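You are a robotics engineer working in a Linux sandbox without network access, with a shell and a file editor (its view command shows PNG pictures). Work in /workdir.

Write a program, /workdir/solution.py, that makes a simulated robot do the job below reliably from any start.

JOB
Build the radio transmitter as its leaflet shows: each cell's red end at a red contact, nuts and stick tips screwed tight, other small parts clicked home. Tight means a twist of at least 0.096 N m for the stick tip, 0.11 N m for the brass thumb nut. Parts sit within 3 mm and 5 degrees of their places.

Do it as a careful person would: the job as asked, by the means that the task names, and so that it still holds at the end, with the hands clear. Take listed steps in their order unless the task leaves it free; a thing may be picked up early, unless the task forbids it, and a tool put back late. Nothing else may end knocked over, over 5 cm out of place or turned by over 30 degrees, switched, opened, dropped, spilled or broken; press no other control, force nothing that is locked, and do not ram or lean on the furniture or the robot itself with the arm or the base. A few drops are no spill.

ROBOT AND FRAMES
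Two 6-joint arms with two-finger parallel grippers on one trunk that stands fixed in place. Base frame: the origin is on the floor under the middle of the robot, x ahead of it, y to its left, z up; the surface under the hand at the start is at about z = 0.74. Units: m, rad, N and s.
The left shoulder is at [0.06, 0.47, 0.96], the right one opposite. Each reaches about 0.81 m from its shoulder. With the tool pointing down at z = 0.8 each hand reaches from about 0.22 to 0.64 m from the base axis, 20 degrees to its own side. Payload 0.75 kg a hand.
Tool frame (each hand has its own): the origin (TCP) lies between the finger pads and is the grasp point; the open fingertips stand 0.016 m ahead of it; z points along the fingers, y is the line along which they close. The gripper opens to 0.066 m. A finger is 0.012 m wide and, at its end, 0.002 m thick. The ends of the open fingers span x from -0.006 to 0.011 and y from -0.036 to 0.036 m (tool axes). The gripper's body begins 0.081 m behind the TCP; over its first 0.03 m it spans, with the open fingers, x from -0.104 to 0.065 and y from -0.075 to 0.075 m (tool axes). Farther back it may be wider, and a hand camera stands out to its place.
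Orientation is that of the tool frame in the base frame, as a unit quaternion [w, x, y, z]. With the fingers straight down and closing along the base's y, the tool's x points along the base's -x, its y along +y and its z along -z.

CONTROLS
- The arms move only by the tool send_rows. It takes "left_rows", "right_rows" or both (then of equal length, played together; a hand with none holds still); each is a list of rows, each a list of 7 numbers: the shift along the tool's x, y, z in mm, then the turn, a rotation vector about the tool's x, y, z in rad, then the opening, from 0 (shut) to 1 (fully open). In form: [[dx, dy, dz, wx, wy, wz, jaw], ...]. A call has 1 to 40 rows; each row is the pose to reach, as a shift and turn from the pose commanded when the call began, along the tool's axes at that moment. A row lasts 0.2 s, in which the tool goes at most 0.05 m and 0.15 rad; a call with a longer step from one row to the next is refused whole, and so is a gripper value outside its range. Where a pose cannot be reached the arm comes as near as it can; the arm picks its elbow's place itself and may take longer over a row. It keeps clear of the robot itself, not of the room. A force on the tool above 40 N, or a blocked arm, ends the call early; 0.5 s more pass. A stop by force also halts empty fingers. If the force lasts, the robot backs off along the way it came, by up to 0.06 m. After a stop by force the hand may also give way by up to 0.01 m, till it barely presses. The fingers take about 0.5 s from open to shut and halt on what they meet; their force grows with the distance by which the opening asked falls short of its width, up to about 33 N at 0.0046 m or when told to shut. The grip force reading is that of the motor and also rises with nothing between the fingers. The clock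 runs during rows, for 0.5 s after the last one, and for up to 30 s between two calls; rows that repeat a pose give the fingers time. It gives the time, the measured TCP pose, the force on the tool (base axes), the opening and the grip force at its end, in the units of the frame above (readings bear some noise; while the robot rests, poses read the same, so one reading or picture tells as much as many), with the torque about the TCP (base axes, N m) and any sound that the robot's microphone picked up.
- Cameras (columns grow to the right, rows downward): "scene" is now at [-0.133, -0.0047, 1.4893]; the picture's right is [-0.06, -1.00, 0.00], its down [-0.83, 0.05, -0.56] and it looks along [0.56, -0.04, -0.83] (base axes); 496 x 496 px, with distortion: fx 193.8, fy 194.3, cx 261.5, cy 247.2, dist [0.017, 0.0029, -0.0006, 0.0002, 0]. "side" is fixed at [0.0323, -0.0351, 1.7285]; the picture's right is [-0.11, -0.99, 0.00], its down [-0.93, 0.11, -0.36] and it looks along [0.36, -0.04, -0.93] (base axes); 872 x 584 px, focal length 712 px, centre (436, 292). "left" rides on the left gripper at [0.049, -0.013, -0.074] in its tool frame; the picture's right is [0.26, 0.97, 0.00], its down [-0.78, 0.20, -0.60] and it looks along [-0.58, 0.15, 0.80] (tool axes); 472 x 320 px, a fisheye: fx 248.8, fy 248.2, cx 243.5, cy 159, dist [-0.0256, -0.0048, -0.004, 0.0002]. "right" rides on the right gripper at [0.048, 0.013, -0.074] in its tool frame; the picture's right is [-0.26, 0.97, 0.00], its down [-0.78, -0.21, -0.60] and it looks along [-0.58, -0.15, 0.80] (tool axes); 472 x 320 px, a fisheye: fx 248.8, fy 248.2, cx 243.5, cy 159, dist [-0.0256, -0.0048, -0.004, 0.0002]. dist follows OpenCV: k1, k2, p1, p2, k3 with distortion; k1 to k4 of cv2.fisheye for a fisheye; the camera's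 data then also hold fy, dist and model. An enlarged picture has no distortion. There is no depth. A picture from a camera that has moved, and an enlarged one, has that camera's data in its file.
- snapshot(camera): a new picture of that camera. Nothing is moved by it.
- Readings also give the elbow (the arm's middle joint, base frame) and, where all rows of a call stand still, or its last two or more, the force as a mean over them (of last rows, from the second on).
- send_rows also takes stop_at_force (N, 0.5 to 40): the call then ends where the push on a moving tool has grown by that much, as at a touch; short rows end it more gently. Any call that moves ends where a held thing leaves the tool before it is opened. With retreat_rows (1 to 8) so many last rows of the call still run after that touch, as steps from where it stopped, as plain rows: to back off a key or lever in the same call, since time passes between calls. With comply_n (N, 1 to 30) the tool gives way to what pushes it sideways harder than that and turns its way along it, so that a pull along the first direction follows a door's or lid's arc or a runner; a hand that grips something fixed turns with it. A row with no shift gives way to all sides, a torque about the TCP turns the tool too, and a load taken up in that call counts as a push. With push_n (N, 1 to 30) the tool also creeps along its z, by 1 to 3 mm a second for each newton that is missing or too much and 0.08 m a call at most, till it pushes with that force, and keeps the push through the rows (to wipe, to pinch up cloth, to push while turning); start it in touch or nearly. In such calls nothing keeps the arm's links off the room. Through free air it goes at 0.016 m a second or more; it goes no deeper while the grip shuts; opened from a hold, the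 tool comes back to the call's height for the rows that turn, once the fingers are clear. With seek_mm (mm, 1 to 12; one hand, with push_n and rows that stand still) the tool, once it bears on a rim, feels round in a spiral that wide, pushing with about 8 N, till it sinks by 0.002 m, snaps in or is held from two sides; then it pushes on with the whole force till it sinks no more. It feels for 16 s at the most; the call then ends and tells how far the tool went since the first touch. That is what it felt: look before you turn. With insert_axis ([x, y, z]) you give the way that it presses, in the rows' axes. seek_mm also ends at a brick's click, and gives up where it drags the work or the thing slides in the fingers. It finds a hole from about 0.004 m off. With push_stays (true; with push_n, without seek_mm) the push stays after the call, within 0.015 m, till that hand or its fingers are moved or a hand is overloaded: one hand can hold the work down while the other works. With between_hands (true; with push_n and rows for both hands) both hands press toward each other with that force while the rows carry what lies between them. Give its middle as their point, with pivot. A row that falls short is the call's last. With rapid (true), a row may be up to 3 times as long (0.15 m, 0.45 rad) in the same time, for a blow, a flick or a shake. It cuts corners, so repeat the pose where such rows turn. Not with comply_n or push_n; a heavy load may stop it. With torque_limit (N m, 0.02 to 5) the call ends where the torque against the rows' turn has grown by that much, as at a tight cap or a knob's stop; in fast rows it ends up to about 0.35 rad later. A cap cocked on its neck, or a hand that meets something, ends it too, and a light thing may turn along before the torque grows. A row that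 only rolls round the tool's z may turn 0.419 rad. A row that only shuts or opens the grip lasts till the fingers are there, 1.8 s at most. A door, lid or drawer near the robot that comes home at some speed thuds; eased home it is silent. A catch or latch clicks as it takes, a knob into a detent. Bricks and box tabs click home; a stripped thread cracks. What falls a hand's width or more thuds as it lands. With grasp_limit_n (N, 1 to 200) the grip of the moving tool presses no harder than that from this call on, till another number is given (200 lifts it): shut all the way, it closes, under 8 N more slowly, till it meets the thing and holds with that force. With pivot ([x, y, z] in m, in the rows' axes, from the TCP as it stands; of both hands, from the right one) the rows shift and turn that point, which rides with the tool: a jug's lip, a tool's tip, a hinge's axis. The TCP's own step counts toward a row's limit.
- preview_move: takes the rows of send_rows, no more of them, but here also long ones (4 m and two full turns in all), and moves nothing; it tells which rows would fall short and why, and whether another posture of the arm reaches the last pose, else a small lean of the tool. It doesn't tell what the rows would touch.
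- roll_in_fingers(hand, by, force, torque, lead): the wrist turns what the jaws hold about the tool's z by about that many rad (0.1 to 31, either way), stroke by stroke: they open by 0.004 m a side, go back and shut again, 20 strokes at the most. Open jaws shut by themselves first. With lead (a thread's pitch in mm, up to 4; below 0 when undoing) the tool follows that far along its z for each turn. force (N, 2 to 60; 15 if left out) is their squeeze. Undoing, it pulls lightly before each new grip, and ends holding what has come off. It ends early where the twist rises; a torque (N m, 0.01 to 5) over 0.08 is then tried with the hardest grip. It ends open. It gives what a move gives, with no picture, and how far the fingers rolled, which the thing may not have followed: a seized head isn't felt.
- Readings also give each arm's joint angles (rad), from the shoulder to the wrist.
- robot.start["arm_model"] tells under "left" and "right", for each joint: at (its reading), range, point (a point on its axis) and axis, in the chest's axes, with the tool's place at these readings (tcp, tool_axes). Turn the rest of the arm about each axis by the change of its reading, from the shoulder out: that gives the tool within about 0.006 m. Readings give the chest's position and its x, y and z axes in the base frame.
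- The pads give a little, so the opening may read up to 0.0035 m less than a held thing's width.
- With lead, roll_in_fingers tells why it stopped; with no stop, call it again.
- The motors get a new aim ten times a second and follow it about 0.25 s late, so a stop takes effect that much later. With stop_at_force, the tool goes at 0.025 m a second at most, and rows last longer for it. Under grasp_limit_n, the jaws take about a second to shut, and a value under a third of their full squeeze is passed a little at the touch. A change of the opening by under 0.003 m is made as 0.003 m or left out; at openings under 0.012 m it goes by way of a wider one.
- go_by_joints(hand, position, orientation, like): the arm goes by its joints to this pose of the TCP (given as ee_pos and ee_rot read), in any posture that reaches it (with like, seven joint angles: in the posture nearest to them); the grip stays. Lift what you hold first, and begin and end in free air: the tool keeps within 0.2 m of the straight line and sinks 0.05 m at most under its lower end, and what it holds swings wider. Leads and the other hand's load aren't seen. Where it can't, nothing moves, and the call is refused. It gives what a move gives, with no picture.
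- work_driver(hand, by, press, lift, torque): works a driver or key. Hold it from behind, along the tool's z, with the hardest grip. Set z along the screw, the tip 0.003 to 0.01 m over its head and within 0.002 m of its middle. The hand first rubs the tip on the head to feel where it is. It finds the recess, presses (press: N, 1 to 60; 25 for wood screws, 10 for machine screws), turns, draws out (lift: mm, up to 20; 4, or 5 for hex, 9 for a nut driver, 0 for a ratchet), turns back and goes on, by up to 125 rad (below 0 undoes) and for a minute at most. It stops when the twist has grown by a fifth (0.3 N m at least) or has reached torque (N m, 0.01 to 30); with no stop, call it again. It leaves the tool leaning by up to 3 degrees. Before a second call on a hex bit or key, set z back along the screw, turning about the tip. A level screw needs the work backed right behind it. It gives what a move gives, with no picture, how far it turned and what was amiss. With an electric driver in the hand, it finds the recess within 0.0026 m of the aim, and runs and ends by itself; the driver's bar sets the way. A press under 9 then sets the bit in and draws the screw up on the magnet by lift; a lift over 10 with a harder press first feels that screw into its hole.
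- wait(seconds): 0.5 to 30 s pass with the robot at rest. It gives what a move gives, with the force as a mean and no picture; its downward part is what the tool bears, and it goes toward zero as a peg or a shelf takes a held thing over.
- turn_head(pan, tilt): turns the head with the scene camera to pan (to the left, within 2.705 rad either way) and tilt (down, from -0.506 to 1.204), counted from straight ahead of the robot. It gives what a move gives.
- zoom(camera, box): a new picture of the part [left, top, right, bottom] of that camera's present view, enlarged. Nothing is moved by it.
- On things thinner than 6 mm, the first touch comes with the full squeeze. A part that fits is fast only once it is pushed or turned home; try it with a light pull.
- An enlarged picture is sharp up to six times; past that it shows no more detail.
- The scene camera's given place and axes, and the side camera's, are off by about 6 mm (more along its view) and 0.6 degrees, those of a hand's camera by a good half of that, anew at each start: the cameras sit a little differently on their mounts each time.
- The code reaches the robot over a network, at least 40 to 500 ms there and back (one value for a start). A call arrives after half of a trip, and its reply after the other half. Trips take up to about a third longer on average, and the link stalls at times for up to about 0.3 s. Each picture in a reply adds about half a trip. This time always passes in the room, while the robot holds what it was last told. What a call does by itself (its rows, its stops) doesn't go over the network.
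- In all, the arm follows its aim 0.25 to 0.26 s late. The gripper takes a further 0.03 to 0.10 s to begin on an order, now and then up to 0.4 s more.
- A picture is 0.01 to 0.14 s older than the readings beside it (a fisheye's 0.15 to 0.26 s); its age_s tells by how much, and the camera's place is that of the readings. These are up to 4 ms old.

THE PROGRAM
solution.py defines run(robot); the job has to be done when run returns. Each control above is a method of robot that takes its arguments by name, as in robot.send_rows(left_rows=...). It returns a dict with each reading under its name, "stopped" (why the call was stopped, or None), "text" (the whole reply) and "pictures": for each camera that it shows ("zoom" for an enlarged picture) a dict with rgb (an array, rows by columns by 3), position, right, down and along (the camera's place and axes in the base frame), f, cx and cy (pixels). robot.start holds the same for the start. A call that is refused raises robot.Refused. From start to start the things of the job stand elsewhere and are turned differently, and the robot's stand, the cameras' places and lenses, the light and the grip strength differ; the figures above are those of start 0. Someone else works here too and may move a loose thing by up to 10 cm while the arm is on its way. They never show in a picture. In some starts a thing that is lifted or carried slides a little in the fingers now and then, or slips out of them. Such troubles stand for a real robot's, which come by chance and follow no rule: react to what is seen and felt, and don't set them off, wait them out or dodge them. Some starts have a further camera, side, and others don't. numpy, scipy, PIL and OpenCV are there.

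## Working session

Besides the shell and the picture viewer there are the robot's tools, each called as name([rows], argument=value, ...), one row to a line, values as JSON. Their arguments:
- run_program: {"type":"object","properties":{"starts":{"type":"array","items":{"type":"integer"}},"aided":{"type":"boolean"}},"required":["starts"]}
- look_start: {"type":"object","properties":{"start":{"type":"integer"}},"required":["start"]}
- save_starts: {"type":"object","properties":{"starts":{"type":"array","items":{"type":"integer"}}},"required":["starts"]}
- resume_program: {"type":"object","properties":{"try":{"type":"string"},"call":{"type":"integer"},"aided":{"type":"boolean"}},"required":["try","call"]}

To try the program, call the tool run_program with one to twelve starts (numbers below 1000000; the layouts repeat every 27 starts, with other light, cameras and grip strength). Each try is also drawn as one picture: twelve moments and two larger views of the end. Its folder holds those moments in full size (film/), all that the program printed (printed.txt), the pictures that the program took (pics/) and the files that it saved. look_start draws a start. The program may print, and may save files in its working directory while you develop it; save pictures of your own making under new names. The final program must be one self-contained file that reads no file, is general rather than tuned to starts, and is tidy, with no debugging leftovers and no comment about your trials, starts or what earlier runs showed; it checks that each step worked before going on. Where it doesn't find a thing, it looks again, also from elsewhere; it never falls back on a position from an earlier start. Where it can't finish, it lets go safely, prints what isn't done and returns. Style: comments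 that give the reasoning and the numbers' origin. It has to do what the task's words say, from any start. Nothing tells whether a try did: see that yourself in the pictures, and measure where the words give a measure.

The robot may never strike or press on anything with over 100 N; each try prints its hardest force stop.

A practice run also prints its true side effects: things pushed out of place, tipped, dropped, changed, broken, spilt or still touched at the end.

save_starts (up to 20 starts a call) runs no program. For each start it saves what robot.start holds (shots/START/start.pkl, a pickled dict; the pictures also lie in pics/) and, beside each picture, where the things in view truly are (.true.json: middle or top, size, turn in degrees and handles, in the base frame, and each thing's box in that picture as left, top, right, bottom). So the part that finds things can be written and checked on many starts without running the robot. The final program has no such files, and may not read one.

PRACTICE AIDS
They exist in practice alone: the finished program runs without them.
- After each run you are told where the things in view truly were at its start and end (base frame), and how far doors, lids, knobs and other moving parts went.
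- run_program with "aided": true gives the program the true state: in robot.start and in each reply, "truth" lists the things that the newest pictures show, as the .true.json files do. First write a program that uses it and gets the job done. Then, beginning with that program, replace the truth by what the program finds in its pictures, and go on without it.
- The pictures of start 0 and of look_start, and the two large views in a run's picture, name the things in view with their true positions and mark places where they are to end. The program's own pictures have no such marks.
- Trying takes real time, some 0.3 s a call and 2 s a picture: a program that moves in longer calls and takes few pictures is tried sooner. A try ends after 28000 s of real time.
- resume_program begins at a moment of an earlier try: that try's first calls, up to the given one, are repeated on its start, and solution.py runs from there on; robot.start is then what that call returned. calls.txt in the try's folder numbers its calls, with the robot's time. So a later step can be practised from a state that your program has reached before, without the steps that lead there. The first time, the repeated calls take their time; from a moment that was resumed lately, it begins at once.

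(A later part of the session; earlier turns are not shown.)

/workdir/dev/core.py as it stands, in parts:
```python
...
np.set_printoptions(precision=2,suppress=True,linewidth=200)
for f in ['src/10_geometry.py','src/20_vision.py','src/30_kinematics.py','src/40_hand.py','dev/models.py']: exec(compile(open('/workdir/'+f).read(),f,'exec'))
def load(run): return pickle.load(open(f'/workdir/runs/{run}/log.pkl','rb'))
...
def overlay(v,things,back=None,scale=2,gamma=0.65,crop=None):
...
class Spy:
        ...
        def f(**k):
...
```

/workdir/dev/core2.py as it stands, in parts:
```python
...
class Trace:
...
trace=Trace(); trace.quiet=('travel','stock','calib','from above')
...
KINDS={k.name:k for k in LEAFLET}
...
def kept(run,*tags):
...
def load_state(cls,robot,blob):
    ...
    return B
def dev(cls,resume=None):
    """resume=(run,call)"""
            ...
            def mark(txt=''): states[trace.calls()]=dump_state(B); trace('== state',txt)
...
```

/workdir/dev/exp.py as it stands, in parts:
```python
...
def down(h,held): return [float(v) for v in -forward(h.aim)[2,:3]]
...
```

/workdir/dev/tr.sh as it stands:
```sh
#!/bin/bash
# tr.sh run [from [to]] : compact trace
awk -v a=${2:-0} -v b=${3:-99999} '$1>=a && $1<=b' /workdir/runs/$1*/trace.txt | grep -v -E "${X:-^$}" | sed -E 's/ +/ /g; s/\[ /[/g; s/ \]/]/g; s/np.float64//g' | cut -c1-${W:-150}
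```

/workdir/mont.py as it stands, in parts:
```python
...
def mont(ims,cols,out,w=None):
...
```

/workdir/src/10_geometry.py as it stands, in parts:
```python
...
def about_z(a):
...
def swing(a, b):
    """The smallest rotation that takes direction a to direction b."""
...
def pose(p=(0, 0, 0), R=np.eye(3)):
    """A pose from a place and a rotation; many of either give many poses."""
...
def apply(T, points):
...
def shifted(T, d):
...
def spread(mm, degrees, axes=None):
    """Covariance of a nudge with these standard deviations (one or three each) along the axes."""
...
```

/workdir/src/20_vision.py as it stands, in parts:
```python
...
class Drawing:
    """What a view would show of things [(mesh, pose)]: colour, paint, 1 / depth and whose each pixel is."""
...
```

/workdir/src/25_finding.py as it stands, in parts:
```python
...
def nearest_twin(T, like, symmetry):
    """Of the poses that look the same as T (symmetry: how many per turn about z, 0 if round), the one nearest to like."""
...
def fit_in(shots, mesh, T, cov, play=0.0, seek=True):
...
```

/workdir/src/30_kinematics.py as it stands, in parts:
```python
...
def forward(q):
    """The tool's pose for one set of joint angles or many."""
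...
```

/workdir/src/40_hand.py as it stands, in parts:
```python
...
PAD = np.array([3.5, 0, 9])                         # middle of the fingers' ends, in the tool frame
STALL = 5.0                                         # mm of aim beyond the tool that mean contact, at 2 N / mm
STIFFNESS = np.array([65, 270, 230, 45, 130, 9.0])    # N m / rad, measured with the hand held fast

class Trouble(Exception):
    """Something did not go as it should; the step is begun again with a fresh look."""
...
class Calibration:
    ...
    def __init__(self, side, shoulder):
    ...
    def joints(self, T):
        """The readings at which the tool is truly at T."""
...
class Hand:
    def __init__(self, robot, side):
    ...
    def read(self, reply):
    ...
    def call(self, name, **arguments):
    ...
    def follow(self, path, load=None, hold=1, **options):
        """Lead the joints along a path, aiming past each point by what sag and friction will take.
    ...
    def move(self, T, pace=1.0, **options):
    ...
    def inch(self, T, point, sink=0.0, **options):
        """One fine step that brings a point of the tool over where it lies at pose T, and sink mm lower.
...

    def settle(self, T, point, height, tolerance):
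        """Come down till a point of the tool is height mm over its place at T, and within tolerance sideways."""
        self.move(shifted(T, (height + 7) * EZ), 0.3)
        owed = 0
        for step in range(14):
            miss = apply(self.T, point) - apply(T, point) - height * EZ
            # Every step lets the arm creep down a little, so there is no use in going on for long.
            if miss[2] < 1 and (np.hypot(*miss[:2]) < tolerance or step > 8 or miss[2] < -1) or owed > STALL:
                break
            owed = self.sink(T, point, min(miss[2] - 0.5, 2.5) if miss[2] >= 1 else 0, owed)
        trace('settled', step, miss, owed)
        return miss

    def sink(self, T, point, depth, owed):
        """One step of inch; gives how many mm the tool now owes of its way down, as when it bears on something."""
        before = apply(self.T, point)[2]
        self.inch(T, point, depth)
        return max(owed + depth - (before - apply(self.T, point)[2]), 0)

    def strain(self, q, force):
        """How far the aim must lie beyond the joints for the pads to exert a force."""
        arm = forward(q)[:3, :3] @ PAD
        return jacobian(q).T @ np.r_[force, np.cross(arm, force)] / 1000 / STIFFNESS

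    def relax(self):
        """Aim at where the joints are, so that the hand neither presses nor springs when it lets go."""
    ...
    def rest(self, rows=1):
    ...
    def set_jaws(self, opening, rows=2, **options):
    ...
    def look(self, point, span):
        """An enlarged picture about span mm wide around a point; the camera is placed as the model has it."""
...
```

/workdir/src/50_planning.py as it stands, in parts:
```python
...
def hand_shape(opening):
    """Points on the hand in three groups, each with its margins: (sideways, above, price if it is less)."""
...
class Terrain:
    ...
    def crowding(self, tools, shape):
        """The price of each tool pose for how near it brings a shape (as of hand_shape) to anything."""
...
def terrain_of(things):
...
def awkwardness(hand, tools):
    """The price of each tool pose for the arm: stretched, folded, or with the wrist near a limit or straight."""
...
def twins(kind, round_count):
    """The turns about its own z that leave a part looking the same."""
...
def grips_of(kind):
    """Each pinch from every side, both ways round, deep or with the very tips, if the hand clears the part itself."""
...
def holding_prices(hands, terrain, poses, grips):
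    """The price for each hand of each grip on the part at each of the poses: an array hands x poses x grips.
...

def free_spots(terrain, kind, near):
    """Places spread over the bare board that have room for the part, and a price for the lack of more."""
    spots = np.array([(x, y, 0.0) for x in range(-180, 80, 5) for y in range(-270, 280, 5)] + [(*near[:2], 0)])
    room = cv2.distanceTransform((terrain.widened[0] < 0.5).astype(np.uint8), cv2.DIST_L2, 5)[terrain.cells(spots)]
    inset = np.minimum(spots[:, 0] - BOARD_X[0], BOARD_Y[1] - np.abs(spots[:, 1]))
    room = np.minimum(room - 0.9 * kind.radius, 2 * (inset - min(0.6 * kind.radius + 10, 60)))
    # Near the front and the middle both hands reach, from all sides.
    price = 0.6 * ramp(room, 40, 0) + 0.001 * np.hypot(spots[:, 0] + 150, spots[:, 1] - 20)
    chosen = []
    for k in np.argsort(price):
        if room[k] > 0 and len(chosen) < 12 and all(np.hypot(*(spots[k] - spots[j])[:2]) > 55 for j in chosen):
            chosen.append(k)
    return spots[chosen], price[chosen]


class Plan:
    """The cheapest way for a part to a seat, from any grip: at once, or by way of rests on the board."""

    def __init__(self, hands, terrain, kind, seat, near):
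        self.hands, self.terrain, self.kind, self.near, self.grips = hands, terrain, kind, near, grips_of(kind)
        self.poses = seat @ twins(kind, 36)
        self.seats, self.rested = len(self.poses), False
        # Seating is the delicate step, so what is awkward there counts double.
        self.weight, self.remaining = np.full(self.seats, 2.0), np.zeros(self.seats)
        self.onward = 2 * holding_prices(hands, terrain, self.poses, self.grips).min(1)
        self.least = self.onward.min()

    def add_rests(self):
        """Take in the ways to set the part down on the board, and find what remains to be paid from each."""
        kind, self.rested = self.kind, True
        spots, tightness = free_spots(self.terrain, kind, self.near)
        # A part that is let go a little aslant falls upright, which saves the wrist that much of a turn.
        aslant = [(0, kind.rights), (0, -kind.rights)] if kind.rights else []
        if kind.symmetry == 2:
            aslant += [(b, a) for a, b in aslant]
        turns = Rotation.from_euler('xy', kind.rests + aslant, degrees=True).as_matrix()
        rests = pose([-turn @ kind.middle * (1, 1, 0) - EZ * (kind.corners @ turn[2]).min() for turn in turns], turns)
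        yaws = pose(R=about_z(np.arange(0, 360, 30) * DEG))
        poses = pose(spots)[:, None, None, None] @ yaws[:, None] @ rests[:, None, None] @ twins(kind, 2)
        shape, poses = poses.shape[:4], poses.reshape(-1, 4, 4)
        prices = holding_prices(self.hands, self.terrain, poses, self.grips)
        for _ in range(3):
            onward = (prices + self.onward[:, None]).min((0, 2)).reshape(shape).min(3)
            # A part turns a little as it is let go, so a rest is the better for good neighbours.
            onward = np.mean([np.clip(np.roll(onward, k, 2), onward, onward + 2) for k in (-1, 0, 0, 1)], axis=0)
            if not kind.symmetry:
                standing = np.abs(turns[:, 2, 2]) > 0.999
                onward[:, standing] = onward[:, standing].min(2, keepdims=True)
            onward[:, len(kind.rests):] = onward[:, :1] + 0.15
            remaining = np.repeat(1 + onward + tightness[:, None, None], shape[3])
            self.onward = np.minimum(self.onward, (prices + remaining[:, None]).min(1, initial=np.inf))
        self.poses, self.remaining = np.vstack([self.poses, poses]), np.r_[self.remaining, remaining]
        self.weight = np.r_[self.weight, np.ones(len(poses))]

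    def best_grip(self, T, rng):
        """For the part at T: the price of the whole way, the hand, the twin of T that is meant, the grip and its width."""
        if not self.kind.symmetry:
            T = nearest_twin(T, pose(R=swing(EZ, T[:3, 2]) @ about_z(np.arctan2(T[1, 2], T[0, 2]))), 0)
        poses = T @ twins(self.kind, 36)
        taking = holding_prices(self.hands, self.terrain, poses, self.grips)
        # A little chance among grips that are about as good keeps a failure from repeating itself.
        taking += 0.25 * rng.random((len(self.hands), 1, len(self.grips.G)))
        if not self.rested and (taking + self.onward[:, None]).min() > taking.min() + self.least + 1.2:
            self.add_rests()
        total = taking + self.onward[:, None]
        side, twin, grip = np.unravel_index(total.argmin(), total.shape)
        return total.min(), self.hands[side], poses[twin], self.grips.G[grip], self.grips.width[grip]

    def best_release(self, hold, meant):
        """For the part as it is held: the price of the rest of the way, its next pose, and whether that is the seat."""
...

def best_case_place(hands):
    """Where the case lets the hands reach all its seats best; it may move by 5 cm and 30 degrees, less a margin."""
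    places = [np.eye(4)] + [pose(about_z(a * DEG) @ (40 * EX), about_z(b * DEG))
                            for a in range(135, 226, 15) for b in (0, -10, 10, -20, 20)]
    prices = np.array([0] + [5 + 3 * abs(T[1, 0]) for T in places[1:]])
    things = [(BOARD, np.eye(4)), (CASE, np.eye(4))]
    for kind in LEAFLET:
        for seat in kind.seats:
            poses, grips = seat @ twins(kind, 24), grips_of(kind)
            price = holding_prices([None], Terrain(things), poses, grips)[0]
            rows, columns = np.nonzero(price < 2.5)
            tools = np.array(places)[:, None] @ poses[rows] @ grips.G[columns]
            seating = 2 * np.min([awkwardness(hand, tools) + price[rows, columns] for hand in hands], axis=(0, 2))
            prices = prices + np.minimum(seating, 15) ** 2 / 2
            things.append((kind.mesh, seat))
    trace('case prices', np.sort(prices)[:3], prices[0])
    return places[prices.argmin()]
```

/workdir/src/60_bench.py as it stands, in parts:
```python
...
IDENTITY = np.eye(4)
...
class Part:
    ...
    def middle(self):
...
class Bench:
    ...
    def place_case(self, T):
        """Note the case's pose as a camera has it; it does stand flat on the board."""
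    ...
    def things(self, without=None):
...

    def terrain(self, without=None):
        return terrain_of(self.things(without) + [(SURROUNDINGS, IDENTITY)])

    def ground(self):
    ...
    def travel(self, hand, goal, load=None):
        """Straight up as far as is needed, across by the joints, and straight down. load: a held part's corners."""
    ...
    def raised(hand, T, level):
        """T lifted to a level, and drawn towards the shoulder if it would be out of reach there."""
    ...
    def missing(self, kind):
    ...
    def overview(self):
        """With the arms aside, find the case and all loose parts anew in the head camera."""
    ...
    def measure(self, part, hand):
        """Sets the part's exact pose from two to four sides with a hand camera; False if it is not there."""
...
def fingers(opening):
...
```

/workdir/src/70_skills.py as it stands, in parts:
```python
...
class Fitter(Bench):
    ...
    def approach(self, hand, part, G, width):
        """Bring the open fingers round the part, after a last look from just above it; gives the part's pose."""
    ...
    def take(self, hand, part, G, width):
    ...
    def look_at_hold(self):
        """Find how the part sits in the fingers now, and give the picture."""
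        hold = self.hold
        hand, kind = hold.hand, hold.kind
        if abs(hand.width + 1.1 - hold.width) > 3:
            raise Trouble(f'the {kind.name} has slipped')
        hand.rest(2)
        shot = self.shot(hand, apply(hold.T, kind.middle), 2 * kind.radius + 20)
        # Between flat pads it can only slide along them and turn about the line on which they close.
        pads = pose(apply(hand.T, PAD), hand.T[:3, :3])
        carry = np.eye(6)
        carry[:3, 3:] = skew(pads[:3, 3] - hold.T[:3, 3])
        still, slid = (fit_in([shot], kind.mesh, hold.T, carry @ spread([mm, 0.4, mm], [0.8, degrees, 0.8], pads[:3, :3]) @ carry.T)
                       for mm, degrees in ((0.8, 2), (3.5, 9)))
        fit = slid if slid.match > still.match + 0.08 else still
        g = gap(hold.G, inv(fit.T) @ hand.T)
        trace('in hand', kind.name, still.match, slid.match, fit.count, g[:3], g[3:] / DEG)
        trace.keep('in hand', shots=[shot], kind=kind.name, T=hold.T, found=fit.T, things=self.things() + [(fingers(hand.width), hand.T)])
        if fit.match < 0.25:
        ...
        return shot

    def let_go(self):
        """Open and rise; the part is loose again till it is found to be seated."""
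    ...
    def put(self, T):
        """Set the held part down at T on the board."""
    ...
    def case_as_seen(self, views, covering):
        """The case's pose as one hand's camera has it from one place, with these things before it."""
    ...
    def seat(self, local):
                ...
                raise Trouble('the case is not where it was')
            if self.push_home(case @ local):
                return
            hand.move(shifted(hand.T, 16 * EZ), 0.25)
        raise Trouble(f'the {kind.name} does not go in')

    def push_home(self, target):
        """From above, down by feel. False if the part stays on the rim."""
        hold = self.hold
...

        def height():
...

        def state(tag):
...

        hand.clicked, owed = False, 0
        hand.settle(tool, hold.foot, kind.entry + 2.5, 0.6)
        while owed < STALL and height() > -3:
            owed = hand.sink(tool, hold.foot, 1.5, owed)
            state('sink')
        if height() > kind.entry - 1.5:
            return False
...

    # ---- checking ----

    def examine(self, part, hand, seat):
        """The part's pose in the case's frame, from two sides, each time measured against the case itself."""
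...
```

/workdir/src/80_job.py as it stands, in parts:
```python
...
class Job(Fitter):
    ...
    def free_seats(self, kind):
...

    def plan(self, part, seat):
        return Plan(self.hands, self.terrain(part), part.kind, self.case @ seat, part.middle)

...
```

```bash
cd /workdir && python - <<'E'
s=open('src/40_hand.py').read()
old=s[s.index('    def settle('):s.index('    def strain(')]
new='''    def settle(self, T, point, height, tolerance):
        """Come down till a point of the tool is height mm over its place at T, and within tolerance sideways."""
        self.move(shifted(T, (height + 7) * EZ), 0.3)
        for step in range(16):
            miss = apply(self.T, point) - apply(T, point) - height * EZ
            # Every step lets the arm creep down a little, so there is no use in going on for long.
            if miss[2] < 1 and (np.hypot(*miss[:2]) < tolerance or step > 8 or miss[2] < -1) or self.bears:
                break
            self.inch(T, point, min(miss[2] - 0.5, 2.5) if miss[2] >= 1 else 0)
        trace('settled', step, miss, self.force[2])
        return miss

    @property
    def bears(self):
        """Whether the tool rests on something; friction alone shows as up to 2.5 N on the way down."""
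        return self.force[2] > 4

'''
s=s.replace(old,new)
s=s.replace("STALL = 5.0                                         # mm of aim beyond the tool that mean contact, at 2 N / mm\n","")
open('src/40_hand.py','w').write(s)
s=open('src/70_skills.py').read()
s=s.replace('''        hand.clicked, owed = False, 0
''','''        hand.clicked = False
''').replace('''        while owed < STALL and height() > -3:
            owed = hand.sink(tool, hold.foot, 1.5, owed)
            state('sink')
''','''        for _ in range(30):
            if hand.bears or height() < -3:
                break
            hand.inch(tool, hold.foot, 1.5)
            state('sink')
''')
open('src/70_skills.py','w').write(s)

s=open('src/50_planning.py').read()
s=s.replace('''    def best_grip(self, T, rng):
        """For the part at T: the price of the whole way, the hand, the twin of T that is meant, the grip and its width."""
        if not self.kind.symmetry:
            T = nearest_twin(T, pose(R=swing(EZ, T[:3, 2]) @ about_z(np.arctan2(T[1, 2], T[0, 2]))), 0)
        poses = T @ twins(self.kind, 36)
        taking = holding_prices(self.hands, self.terrain, poses, self.grips)
''','''    def bar_seat(self):
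        """Leave only the ways that end in a rest: the part is to be moved aside, not fitted."""
        self.add_rests(aside=True)
        self.remaining[:self.seats], self.least = np.inf, np.inf

    def best_grip(self, T, terrain, rng):
        """For the part at T: the price of the whole way, the hand, the twin of T that is meant, the grip and its width."""
        poses, taking = taking_prices(self.hands, terrain, self.kind, T)
''')
s=s.replace('''def free_spots(terrain, kind, near):''','''def taking_prices(hands, terrain, kind, T):
    """The twins of a part's pose, and the holding prices for them."""
    if not kind.symmetry:
        T = nearest_twin(T, pose(R=swing(EZ, T[:3, 2]) @ about_z(np.arctan2(T[1, 2], T[0, 2]))), 0)
    poses = T @ twins(kind, 36)
    return poses, holding_prices(hands, terrain, poses, grips_of(kind))


def free_spots(terrain, kind):''')
s=s.replace(" + [(*near[:2], 0)])",")").replace("def __init__(self, hands, terrain, kind, seat, near):\n        self.hands, self.terrain, self.kind, self.near, self.grips = hands, terrain, kind, near, grips_of(kind)","def __init__(self, hands, terrain, kind, seat):\n        self.hands, self.terrain, self.kind, self.grips = hands, terrain, kind, grips_of(kind)")
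s=s.replace("def add_rests(self):","def add_rests(self, aside=False):").replace("free_spots(self.terrain, kind, self.near)","free_spots(self.terrain, kind)")
s=s.replace('''            self.onward = np.minimum(self.onward, (prices + remaining[:, None]).min(1, initial=np.inf))
''','''            by_rest = (prices + remaining[:, None]).min(1, initial=np.inf)
            self.onward = np.minimum(self.onward, by_rest)
        if aside:
            self.onward = by_rest
''')
open('src/50_planning.py','w').write(s)
s=open('src/60_bench.py').read()
s=s.replace('''    def terrain(self, without=None):
        return terrain_of(self.things(without) + [(SURROUNDINGS, IDENTITY)])
''','''    def terrain(self, without=None, extra=()):
        return terrain_of(self.things(without) + [(SURROUNDINGS, IDENTITY), *extra])
''')
open('src/60_bench.py','w').write(s)
s=open('src/80_job.py').read()
old=s[s.index('    def plan('):]
new='''    def hemmed_in(self, part, seat):
        """The loose parts that could hardly be taken any more once this one is in that seat."""
        target, found = self.case @ seat, []
        for other in self.loose:
            if other is not part and np.linalg.norm(other.middle - target[:3, 3]) < 140 + part.kind.radius:
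                now, then = (taking_prices(self.hands, self.terrain(other, extra), other.kind, other.T)[1].min()
                             for extra in ([], [(part.kind.mesh, target)]))
                if then > now + 1.2:
                    found.append(other)
        return found

    def carry(self, part, plan, hand):
        """Take the part one step along the plan; gives it where it is set down, or None if it is held for its seat."""
        kind = part.kind
        if not self.measure(part, hand):
            self.loose.remove(part)
            raise Trouble(f'the {kind.name} is not where it seemed to be')
        price, hand, part.T, G, width = plan.best_grip(part.T, self.terrain(part), self.rng)
        trace('grip', price, hand.side, (part.T @ G)[:3, 3], (part.T @ G)[:3, 2], width)
        if not np.isfinite(price):
            raise Trouble(f'there is no way to take the {kind.name}')
        self.take(hand, part, G, width)
        price, T, is_seat = plan.best_release(self.hold, G)
        trace('release', price, is_seat, T[:3, 3], T[:3, 2], (T @ self.hold.G)[:3, 2])
        if is_seat:
            trace.mark('seat')
            self.seat(inv(self.case) @ T)
            return self.let_go(), hand, True
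        return self.put(T), hand, False

    def fit_one(self, kind):
        """Find a loose part of this kind and bring it to a free seat."""
        self.overview()
        trace.mark(kind.name)
        options = []
        for part, seat in itertools.product([part for part in self.loose if part.kind is kind], self.free_seats(kind)):
            plan, hemmed = Plan(self.hands, self.terrain(part), kind, self.case @ seat), self.hemmed_in(part, seat)
            price, hand = plan.best_grip(part.T, self.terrain(part), self.rng)[:2]
            options.append((price + 3 * len(hemmed), hand, part, seat, plan, hemmed))
        if not options:
            raise Trouble(f'no {kind.name} is to be seen')
        trace('options', [(round(float(o[0]), 2), o[1].side, o[2].middle.round().tolist(), round(o[3][1, 3]), len(o[5])) for o in options])
        _, hand, part, seat, plan, hemmed = min(options, key=lambda option: option[0])
        for other in hemmed[:1]:
            plan = Plan(self.hands, self.terrain(other, [(kind.mesh, self.case @ seat)]), other.kind,
                        self.case @ self.free_seats(other.kind)[0])
            plan.bar_seat()
            self.carry(other, plan, plan.best_grip(other.T, self.terrain(other), self.rng)[1])
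            return
        for _ in range(6):
            part, hand, seated = self.carry(part, plan, hand)
            if seated:
                break
            hand = plan.best_grip(part.T, self.terrain(part), self.rng)[1]
        local = self.examine(part, hand, seat)
        self.loose.remove(part)
        self.fitted.append(Part(kind, seat if local is None else local))
'''
s=s.replace(old,new)
open('src/80_job.py','w').write(s)
E
cat > solution.py <<'E'
exec(open('/workdir/dev/core2.py').read())
@dev(Job,resume=('031_start1',279))
def run(B):
    for kind in LEAFLET[:5]:
        while B.missing(kind): B.fit_one(kind)
    B.overview(); trace.mark('end')
E
```

```text
(no output)
```

resume_program(try="031_start1", call=279)

```text
start 1: the program crashed; ended at 564 s after 78 calls; force stops 0; side effects: none; picture: runs/033_start1/film.png
truly, at the start (base frame, m): stick unit middle [0.595, -0.07, 0.776], turned -98.0 degrees; stick unit middle [0.592, -0.288, 0.776], turned -64.0 degrees; transmitter cover middle [0.51, 0.185, 0.773], turned 0.0 degrees; lithium cell middle [0.286, 0.205, 0.757], turned 4.0 degrees; stick tip middle [0.32, -0.17, 0.758], turned -90.0 degrees; trim knob middle [0.594, -0.137, 0.756], turned -74.0 degrees; brass thumb nut middle [0.34, -0.299, 0.754], turned -76.0 degrees; lithium cell middle [0.331, 0.087, 0.757], turned -3.0 degrees; stick tip middle [0.431, -0.189, 0.755], turned 29.0 degrees; trim knob middle [0.571, -0.22, 0.756], turned -157.0 degrees; brass thumb nut middle [0.475, -0.287, 0.754], turned -162.0 degrees; display module middle [0.357, -0.219, 0.757], turned 34.0 degrees; radio module middle [0.513, -0.147, 0.76], turned 124.0 degrees; transmitter aerial middle [0.435, -0.275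, 0.794], turned -90.0 degrees; folded club t-shirt middle [0.43, -0.468, 0.771], turned -89.0 degrees; folded club t-shirt middle [0.438, -0.463, 0.75], turned -91.0 degrees
truly, at the end (base frame, m): stick unit middle [0.595, -0.07, 0.776], turned -98.0 degrees; stick unit middle [0.486, -0.073, 0.782], turned 89.0 degrees; transmitter cover middle [0.51, 0.185, 0.773], turned 0.0 degrees; lithium cell middle [0.436, -0.062, 0.766], turned -91.0 degrees; stick tip middle [0.32, -0.17, 0.758], turned -90.0 degrees; trim knob middle [0.594, -0.137, 0.756], turned -74.0 degrees; brass thumb nut middle [0.34, -0.299, 0.754], turned -76.0 degrees; lithium cell middle [0.438, 0.02, 0.766], turned -91.0 degrees; stick tip middle [0.43, -0.188, 0.754], turned 119.0 degrees; trim knob middle [0.571, -0.22, 0.756], turned -157.0 degrees; brass thumb nut middle [0.475, -0.287, 0.754], turned -162.0 degrees; display module middle [0.357, -0.219, 0.757], turned 34.0 degrees; radio module middle [0.513, -0.147, 0.76], turned 124.0 degrees; transmitter aerial middle [0.435, -0.275, 0.794], turned -90.0 degrees; transmitter case middle [0.481, -0.022, 0.773], turned -91.0 degrees; grey project board middle [0.455, -0.02, 0.75], turned -90.0 degrees
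calls 357 real 68 s
Traceback (most recent call last):
  File "<string>", line 68, in run
  File "solution.py", line 5, in run
    while B.missing(kind): B.fit_one(kind)
                           ~~~~~~~~~^^^^^^
  File "/workdir/src/80_job.py", line 68, in fit_one
    part, hand, seated = self.carry(part, plan, hand)
                         ~~~~~~~~~~^^^^^^^^^^^^^^^^^^
  File "/workdir/src/80_job.py", line 38, in carry
    raise Trouble(f'there is no way to take the {kind.name}')
<run_path>.Trouble: there is no way to take the stick unit
```

```bash
cd /workdir && X="sink|case " dev/tr.sh 033; cat >> dev/core2.py <<'E'
def state(run,call=None):
    S=pickle.load(open(glob.glob(f'/workdir/runs/{run}*/states.pkl')[0],'rb')); return load_state(Job,None,S[call or max(S)])
E
cat > /tmp/p.py <<'E'
exec(open('/workdir/dev/core2.py').read())
B=state('033',282)
st=[p for p in B.loose if p.kind is STICK]
for p in st:
    for extra in ([],[(STICK.mesh,B.case@STICK.seats[1])],[(STICK.mesh,B.case@STICK.seats[0])]):
        t=B.terrain(p,extra); poses,pr=taking_prices(B.hands,t,STICK,p.T); i=np.unravel_index(pr.argmin(),pr.shape); T=poses[i[1]]@grips_of(STICK).G[i[2]]
        print(p.middle,pr.min(),np.isfinite(pr).sum(),T[:3,2],T[:3,0],awkwardness(B.hands[i[0]],T[None]))
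E
python /tmp/p.py
```

```text
 282 == state stick unit
 282 options [(2.55, 'right', [107.0, -268.0, 28.0], 52, 0), (1.21, 'right', [107.0, -268.0, 28.0], -52, 0), (3.85, 'right', [110.0, -50.0, 28.0], 52,
 289 measure stick unit 2 1.65 1.65 [108. -268.37 27.92] [0. 0. 1.]
 289 grip 1.31 right [104.23 -260.71 28.18] [0.22 -0.45 -0.86] 46
 295 last look stick unit 0.68 425 0.60 [-0.36 0.33 0.44] [0.24 -0.21 -0.07]
 300 settled 4 [0.91 0.29 0.5] 1.30
 301 gripped 44.90 46
 304 in hand stick unit 0.71 0.72 415 [-0.58 0.1 0.16] [-0.21 -0.08 0.27]
 304 release 0.92 True [1.05 -53.95 5.5] [0. 0. 1.] [0. 0.5 -0.87]
 304 == state seat
 310 in hand stick unit 0.80 0.84 347 [0.02 0. 0.57] [-0.29 -1.24 -0.09]
 317 settled 5 [-0.29 -0.49 -0.81] 0.30
 339 examined stick unit [0.81, 0.8] 777 [0.2 0.53 0.51] [-0.07 0.13 0.02]
 346 == state stick unit
 346 options [(inf, 'left', [110.0, -50.0, 28.0], 52, 0)]
 357 measure stick unit 2 1.60 1.60 [110.15 -50.58 27.37] [0.01 0. 1.]
 357 grip inf left [106.71 -50.1 30.9] [-0.01 -0. -1.] 46
[ 107.17 -268.35   28.48] 0.0212616 38 [ 0.06 -0.12 -0.99] [ 0.43 -0.89  0.13] [0.02]
[ 107.17 -268.35   28.48] 0.0212616 38 [ 0.06 -0.12 -0.99] [ 0.43 -0.89  0.13] [0.02]
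[ 107.17 -268.35   28.48] 0.0212616 38 [ 0.06 -0.12 -0.99] [ 0.43 -0.89  0.13] [0.02]
[110.32 -49.96  28.48] 1.0662308 6 [ 0.6  -0.08 -0.79] [-0.79  0.11 -0.61] [0.75]
[110.32 -49.96  28.48] 1.454254 1 [ 0.6  -0.08 -0.79] [ 0.79 -0.11  0.61] [0.59]
[110.32 -49.96  28.48] 1.0662308 6 [ 0.6  -0.08 -0.79] [-0.79  0.11 -0.61] [0.75]
```

```bash
cd /workdir && python - <<'E'
s=open('src/80_job.py').read()
old=s[s.index('    def hemmed_in('):s.index('    def carry(')]
new='''    def hardship(self, part, extra=()):
        """How hard a part is to take: the least price, lowered by every other grip that is nearly as good."""
        prices = taking_prices(self.hands, self.terrain(part, extra), part.kind, part.T)[1].min(1)
        return -0.5 * np.log(np.exp(-prices / 0.5).sum() + 1e-6)

    def hemmed_in(self, part, seat):
        """The loose parts that would be hard to take once this one is in that seat."""
        target = self.case @ seat
        near = [other for other in self.loose
                if other is not part and np.linalg.norm(other.middle - target[:3, 3]) < 140 + part.kind.radius]
        return [other for other in near if self.hardship(other, [(part.kind.mesh, target)]) > max(self.hardship(other) + 0.5, 1)]

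'''
s=s.replace(old,new)
open('src/80_job.py','w').write(s)
E
cat > /tmp/p.py <<'E'
exec(open('/workdir/dev/core2.py').read())
B=state('033',282)
for kind in LEAFLET[1:5]:
    for seat in kind.seats:
        for p in [p for p in B.loose if p.kind is kind]:
            t0=time.time(); print(kind.name,p.middle,seat[1,3],[(o.kind.name,o.middle) for o in B.hemmed_in(p,seat)],'%.1f'%(time.time()-t0))
print([(p.kind.name,round(float(B.hardship(p)),1)) for p in B.loose])
E
python /tmp/p.py
```

```text
stick unit [ 107.17 -268.35   28.48] 52.0 [] 1.4
stick unit [110.32 -49.96  28.48] 52.0 [] 0.0
stick unit [ 107.17 -268.35   28.48] -52.0 [('stick unit', array([110.32, -49.96,  28.48]))] 1.8
stick unit [110.32 -49.96  28.48] -52.0 [] 1.4
radio module [  27.66 -126.85   11.98] 0.0 [] 0.7
display [-128.82 -198.96   10.97] 0.0 [] 0.5
cover [ 24.56 204.91  25.02] 0.0 [('stick unit', array([110.32, -49.96,  28.48]))] 2.4
[('cover', -1.9), ('radio module', -0.8), ('display', -1.6), ('stick unit', -1.4), ('stick unit', 0.4), ('aerial', -1.4), ('trim knob', -0.5), ('trim knob', -1.3), ('thumb nut', -1.3), ('thumb nut', -1.2), ('stick tip', -1.3), ('stick tip', -0.6)]
```

```bash
cd /workdir && python - <<'E'
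s=open('src/50_planning.py').read()
s=s.replace('''def best_case_place''','''def widest_stroke(hand, terrain, kind, T, G, width):
    """The longest run of twins of a round part's pose, clockwise from above, through which a grip can turn it."""
    poses = T @ twins(kind, 48)[::-1]
    price = awkwardness(hand, poses @ G) + terrain.crowding(poses @ G, hand_shape(round(width + 9)))
    fine = np.tile(price < min(price.min() + 0.7, 10), 2)
    lengths = [np.argmin(np.r_[fine[k:k + 44], False]) for k in range(48)]
    run = (np.argmax(lengths) + np.arange(max(lengths))) % 48
    return poses[run], price[run].mean() if len(run) else np.inf


def best_case_place''')
open('src/50_planning.py','w').write(s)
s=open('src/70_skills.py').read()
s=s.replace('''    # ---- checking ----
''','''    # ---- screwing ----

    def best_stroke(self, part, upright):
        """The hand, the grip and the run of poses that screw a part on with the least ado."""
        grips, terrain, found = grips_of(part.kind), self.terrain(part), []
        for hand, k in itertools.product(self.hands, np.flatnonzero(grips.G[:, 2, 2] < -0.6)):
            poses, price = widest_stroke(hand, terrain, part.kind, upright, grips.G[k], grips.width[k])
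            found.append((price + 2 * grips.price[k] + 16 / max(len(poses) - 1, 0.1), hand, grips.G[k], poses))
        best = min(found, key=lambda f: f[0])
        trace('stroke', best[0], best[1].side, best[2][:3, 2], len(best[3]))
        return best[1:]

    def turn(self, hand, tools, load):
        """Lead the gripped part through these tool poses; gives the twist (N m) at the end."""
        hand.follow([hand.model.joints(T) for T in tools], load=-load * EZ, hold=1)
        twist = -hand.torque @ forward(hand.q)[:3, 2]
        trace('turn', len(tools), twist, 9 * (hand.aim[5] - hand.q[5]), apply(hand.T, PAD) - apply(tools[-1], PAD), hand.force, hand.width)
        return twist

    def screw(self, part, seat, strokes):
        kind, width = part.kind, part.kind.pinches[0][2]
        hand, G, poses = self.best_stroke(part, pose(part.T[:3, 3]))
        part.T = poses[0]
        self.approach(hand, part, G, width)
        opening, shift = hand.opening, part.T[:3, 3] - poses[0, :3, 3]
        for stroke in range(strokes):
            tools = pose(shift) @ poses @ G
            hand.set_jaws(0, 3)
            for k in range(1, len(tools), 4):
                self.turn(hand, tools[k:k + 4], 0)
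            hand.relax()
            hand.set_jaws(opening, 3)
            hand.follow([hand.model.joints(shifted(T, 6 * EZ)) for T in tools[::-1]])
            hand.rest(2)
            fit = self.case_as_seen([hand.look(apply(self.case, seat[:3, 3] / 2), 260)], [(kind.mesh, part.T), (fingers(hand.width), hand.T)])
            self.place_case(fit.T)
            shot = self.shot(hand, part.middle, 2 * kind.radius + 25, part)
            part.T = fit_in([shot], kind.mesh, pose((*(fit.T @ seat)[:2, 3], part.T[2, 3]), part.T[:3, :3]), spread([0.5, 0.5, 1], 0.5)).T
            trace('height', (inv(fit.T) @ part.T)[:3, 3])
            trace.mark('stroke')
            shift = part.T[:3, 3] - poses[0, :3, 3]
            hand.settle(pose(shift) @ poses[0] @ G, PAD, 0.3, 1.0)
        hand.move(self.raised(hand, hand.T, hand.T[2, 3] + 30), 0.25)

    # ---- checking ----
''')
s=s.replace('''        hand, kind = hold.hand, hold.kind
        self.travel(hand, shifted(self.case @ local''','''        hand, kind = hold.hand, hold.kind
        if kind.twist:
            # It is let go only after a first stroke, which begins where the wrist has the most room.
            stroke = inv(self.case) @ widest_stroke(hand, self.terrain(), kind, self.case @ local, hold.G, hold.width)[0]
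            local = stroke[0] if len(stroke) else local
        self.travel(hand, shifted(self.case @ local''')
s=s.replace('''            if self.push_home(case @ local):
                return
''','''            if self.push_home(case @ local):
                if kind.twist and len(stroke) > 1:
                    tools = pose(EZ * (hold.T - case @ local)[2, 3]) @ case @ stroke @ hold.G
                    for k in range(1, len(tools), 4):
                        self.turn(hand, tools[k:k + 4], 3)
                return
''')
open('src/70_skills.py','w').write(s)
E
cat > solution.py <<'E'
exec(open('/workdir/dev/core2.py').read())
@dev(Job,resume=('031_start1',279))
def run(B):
    for kind in LEAFLET[:5]:
        while B.missing(kind): B.fit_one(kind)
    B.fit_one(NUT); trace.mark('nut on')
    p=B.fitted.pop(); part=Part(NUT,B.case@p.T); B.loose.append(part)
    B.screw(part,min(NUT.seats,key=lambda s:abs(s[1,3]-p.T[1,3])),4)
    trace.mark('end')
E
```

```text
(no output)
```

resume_program(try="031_start1", call=279)

```text
start 1: the program crashed; ended at 977 s after 360 calls; force stops 0; side effects: radio cover is still touched; picture: runs/034_start1/film.png
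truly, at the start (base frame, m): stick unit middle [0.595, -0.07, 0.776], turned -98.0 degrees; stick unit middle [0.592, -0.288, 0.776], turned -64.0 degrees; transmitter cover middle [0.51, 0.185, 0.773], turned 0.0 degrees; lithium cell middle [0.286, 0.205, 0.757], turned 4.0 degrees; stick tip middle [0.32, -0.17, 0.758], turned -90.0 degrees; trim knob middle [0.594, -0.137, 0.756], turned -74.0 degrees; brass thumb nut middle [0.34, -0.299, 0.754], turned -76.0 degrees; lithium cell middle [0.331, 0.087, 0.757], turned -3.0 degrees; stick tip middle [0.431, -0.189, 0.755], turned 29.0 degrees; trim knob middle [0.571, -0.22, 0.756], turned -157.0 degrees; brass thumb nut middle [0.475, -0.287, 0.754], turned -162.0 degrees; display module middle [0.357, -0.219, 0.757], turned 34.0 degrees; radio module middle [0.513, -0.147, 0.76], turned 124.0 degrees; transmitter aerial middle [0.435, -0.275, 0.794], turned -90.0 degrees; folded club t-shirt middle [0.43, -0.468, 0.771], turned -89.0 degrees; folded club t-shirt middle [0.438, -0.463, 0.75], turned -91.0 degrees
truly, at the end (base frame, m): stick unit middle [0.486, -0.074, 0.782], turned -1.0 degrees; stick unit middle [0.487, 0.03, 0.782], turned -1.0 degrees; transmitter cover middle [0.51, 0.185, 0.773], turned 0.0 degrees; lithium cell middle [0.435, -0.063, 0.766], turned -90.0 degrees; stick tip middle [0.32, -0.17, 0.758], turned -90.0 degrees; trim knob middle [0.594, -0.137, 0.756], turned -74.0 degrees; brass thumb nut middle [0.34, -0.299, 0.754], turned -76.0 degrees; lithium cell middle [0.436, 0.019, 0.766], turned -91.0 degrees; stick tip middle [0.43, -0.188, 0.754], turned 119.0 degrees; trim knob middle [0.571, -0.22, 0.756], turned -157.0 degrees; brass thumb nut middle [0.475, -0.287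, 0.754], turned -162.0 degrees; display module middle [0.468, -0.022, 0.774], turned -91.0 degrees; radio module middle [0.522, -0.022, 0.776], turned 89.0 degrees; transmitter aerial middle [0.435, -0.275, 0.794], turned -90.0 degrees; swab tube middle [0.445, 0.37, 0.778], turned -90.0 degrees; transmitter case middle [0.48, -0.022, 0.773], turned -91.0 degrees
calls 639 real 244 s
Traceback (most recent call last):
  File "<string>", line 68, in run
  File "solution.py", line 5, in run
    while B.missing(kind): B.fit_one(kind)
                           ~~~~~~~~~^^^^^^
  File "/workdir/src/80_job.py", line 69, in fit_one
    part, hand, seated = self.carry(part, plan, hand)
                         ~~~~~~~~~~^^^^^^^^^^^^^^^^^^
  File "/workdir/src/80_job.py", line 40, in carry
    self.take(hand, part, G, width)
    ~~~~~~~~~^^^^^^^^^^^^^^^^^^^^^^
  File "/workdir/src/70_skills.py", line 71, in take
    self.grip(hand, part, width)
    ~~~~~~~~~^^^^^^^^^^^^^^^^^^^
  File "/workdir/src/70_skills.py", line 65, in grip
    raise Trouble(f'the grip on the {part.kind.name} is {hand.width:.0f} mm wide, not {width:.0f}')
<run_path>.Trouble: the grip on the cover is 22 mm wide, not 20
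```

```bash
cd /workdir && X="overview|last look|settled|state|options" dev/tr.sh 034 | awk '{ if ($2=="sink") {s=s" "$5"/"$(NF-1)} else { if (s) print "   sinks",s; s=""; print } }'
```

```text
 289 measure stick unit 2 1.47 1.47 [110.33 -50.01 28.41] [0. 0. 1.]
 289 grip 2.49 right [106.45 -49.47 31.78] [0.6 -0.08 -0.79] 46
 300 gripped 44.90 46
 303 in hand stick unit 0.64 0.65 491 [0.51 -0.03 -0.29] [0.17 -0.73 0.3]
 303 release 1.19 True [1.05 -53.95 5.5] [0. 0. 1.] [0.01 0.6 -0.8]
 308 in hand stick unit 0.69 0.68 476 [-0.57 -0.02 0.08] [0.01 0.76 -0.15]
 309 case 0.60 1400 [0.36 -0.11 -0.28] [-0.01 0.02 -0.1]
   sinks  9.61]/-0.2] 7.79]/0.4] 6.06]/1.7] 4.98]/1.4] 2.29]/0.9] 0.59]/2.1] 0.61]/4.7]
 336 case 0.74 1400 [-0.29 0.5 0.02] [0.03 -0.13 -0.08]
 341 case 0.67 1400 [0.62 -0.46 -0.02] [0.11 -0.07 -0.02]
 341 examined stick unit [0.78, 0.78] 784 [0.38 0.54 0.54] [-0.02 0.23 0.02]
 358 measure stick unit 2 1.53 1.53 [107.9 -268.17 27.96] [0. 0. 1.]
 358 grip 2.37 right [108.81 -269.99 31.83] [0.06 -0.12 -0.99] 46
 370 gripped 44.90 46
 373 in hand stick unit 0.65 0.64 552 [-0.25 -0.06 0.09] [0.17 -0.11 0.09]
 373 release 2.16 False [-145. 45. 0.] [0. 0. 1.] [0. 0.13 -0.99]
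 379 in hand stick unit 0.71 0.70 556 [-0.13 -0.03 -0.14] [-0.01 0.03 0.18]
 397 measure stick unit 2 1.69 1.69 [-144.92 44.06 28.34] [0. 0. 1.]
 397 grip 1.14 left [-147.37 44.06 32.12] [0.5 0. -0.87] 46
 409 gripped 44.90 46
 412 in hand stick unit 0.71 0.70 488 [0.75 -0.37 0.37] [0.1 -0.76 -0.26]
 412 release 1.10 True [2.66 50.42 5.5] [0. 0. 1.] [-0.01 -0.49 -0.87]
 417 in hand stick unit 0.55 0.55 469 [-0.09 -0.02 0.13] [-0.12 0.33 -0.57]
 418 case 0.59 1400 [-0.97 -0.01 -0.77] [-0.1 0.14 0.06]
   sinks  6.68]/0.] 4.96]/1.2] 4.8]/2.1] 4.38]/2.2] 3.02]/0.3] 1.81]/1.7] -0.1]/1.8] -0.06]/4.] -0.14]/6.1]
 441 case 0.66 1400 [0.31 0.44 -0.64] [-0.25 0.18 0.05]
 446 case 0.63 1400 [0.92 -0.43 -0.11] [-0. -0.02 -0.01]
 446 examined stick unit [0.8, 0.8] 749 [-0.16 0.05 0.4] [-0.06 0.29 0.1]
 460 measure radio module 2 1.63 1.63 [28.52 -127.27 11.89] [0.83 0.56 -0.01]
 460 grip 3.96 right [22.81 -131.12 22.96] [-0.01 -0. -1.] 36.00
 471 gripped 34.70 36.00
 474 in hand radio module 0.55 0.61 444 [-0.18 -0.02 1.87] [-0.11 -5.01 -0.13]
 474 release 3.48 False [-128.5 35. 12.] [-1. 0. 0.] [0.09 0. -1.]
 480 in hand radio module 0.58 0.59 442 [-0.04 0.02 0.01] [-0.02 -0.04 -0.07]
 496 measure radio module 2 1.52 1.52 [-151.21 33.94 12.21] [-1. -0. -0.01]
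 496 grip 2.68 right [-160.07 33.93 22.42] [0.71 0. -0.7] 7.60
 507 gripped 6.20 7.60
 510 in hand radio module 0.59 0.65 140 [0.02 -0.21 0.29] [-0.18 -0.13 -0.79]
 510 release 1.50 True [37.15 -1.66 5.5] [0. 0. 1.] [0.71 -0.02 -0.71]
 516 in hand radio module 0.84 0.84 136 [-0.35 0.01 0.15] [0.13 -0.63 0.36]
 517 case 0.80 879 [0.41 0.14 -0.25] [0.08 0.02 -0.08]
   sinks  9.01]/0.1] 7.33]/1.] 6.01]/1.2] 2.96]/1.7] 2.06]/2.7] 2.19]/5.5]
 529 push 8 [0.59 0.38 1.79] [0.26 -0.19 0.06] [2.75 3.98 10.8] 6.20
 530 push 11 [0.39 0.33 1.37] [-0.06 0.1 0.15] [-0.91 -2.18 14.72] 6.20
 531 push 14 [0.18 0.4 1.55] [0.35 0.14 -0.22] [5.08 5.24 13.49] 6.20
 532 push 17 [0.1 -0.12 1.55] [0.33 0.18 0.11] [4.86 3.84 16.14] 6.20
 533 >> heard: snap
 533 push 20 [0.23 0.34 0.47] [0.14 0.3 0.11] [0.53 -0.55 21.34] 6.20
 542 case 0.70 1400 [0.33 -0.18 0.11] [0.19 -0.08 0.18]
 549 case 0.61 1400 [-0.86 0.37 -0.19] [0.18 0.15 -0.02]
 549 examined radio module [0.83, 0.83] 407 [0.11 -0.09 0.32] [0.12 0.11 0.07]
 563 measure display 2 1.13 1.13 [-127.18 -199.63 9.26] [-0.01 0.02 1.]
 563 grip 0.28 right [-121.18 -195.19 24.57] [-0.31 -0.23 -0.92] 21.40
 574 gripped 22.60 21.40
 577 in hand display 0.64 0.74 528 [-0.02 -0.29 0.07] [3.1 0.1 -0.02]
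 577 release 0.20 True [-16.11 -0.93 16.] [0. 0. 1.] [0. 0.43 -0.9]
 583 in hand display 0.55 0.56 515 [0.16 -0.21 0.96] [-0.03 -0.69 -0.17]
 584 case 0.75 1400 [-0.23 -0.01 -0.05] [-0.27 0.09 0.1]
   sinks  8.88]/0.9] 6.28]/1.4] 5.75]/2.6] 5.69]/1.9] 5.36]/2.9] 4.98]/3.4] 4.51]/6.1]
 600 push 8 [-0.42 -0.52 4.35] [-0.25 -0.12 0.09] [4.96 5.48 3.99] 22.60
 601 push 11 [-0.29 -0.38 2.18] [-0.12 -0.17 0.05] [1.01 1.5 11.33] 22.60
 602 >> heard: snap
 602 push 14 [-0.8 -0.5 -1.68] [-0.36 0.23 0.02] [1.22 1.05 14.34] 22.60
 609 case 0.68 1400 [-0.86 -1.02 0.2] [0.04 0.1 0.05]
 616 case 0.60 1400 [0.02 0.14 -0.02] [0.11 -0.12 -0.01]
 616 examined display [0.68, 0.61] 972 [0.27 0.24 -0.64] [0.19 -1. 0.03]
 630 measure cover 2 1.45 1.45 [25.38 204.99 24.99] [0. 0. 1.]
 630 grip 1.52 left [16.29 215.07 50.99] [0.57 -0. -0.82] 20
 639 gripped 21.50 20
```

```bash
cd /workdir && cat > dev/see.py <<'E'
# see.py run out.png width cols call[:tag] ...  overlays of kept fits
exec(open('/workdir/dev/core2.py').read())
K=kept(sys.argv[1]); ims=[]; W=int(sys.argv[2])
for a in sys.argv[4:]:
    c,_,tag=a.partition(':')
    for k in K:
        if k['call']==int(c) and k['tag'].startswith(tag):
            if 'view' in k: ims.append(overlay(k['view'],k['things'][1:],scale=1)); continue
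            mesh=k['mesh'] if 'mesh' in k else KINDS[k['kind']].mesh
            for v in k['shots']:
                im=overlay(v,[(mesh,k['found'])],Drawing(v,k['things']),scale=1 if W<=v.size[0] else 2); cv2.putText(im,'%d %s'%(k['call'],k['tag']),(5,25),0,0.8,(255,255,0),2); ims.append(im)
mont(ims,int(sys.argv[3]),'/tmp/m.png',W)
E
python dev/see.py 034 520 3 630 634 583 616:exam; grep -E "^ *63[0-9]" runs/034_start1/trace.txt | cut -c1-120
```

```text
 630 measure cover 2 1.45 1.45 [ 25.38 204.99  24.99] [0. 0. 1.]
 630 grip 1.52 left [ 16.29 215.07  50.99] [ 0.57 -0.   -0.82] 20
 634 last look cover 0.97 561 0.54 [ 0.38  0.57 -0.18] [-0.06  0.   -0.09]
 638 settled 3 [ 0.1  -0.59  0.48] 1.30
 639 gripped 21.50 20
```

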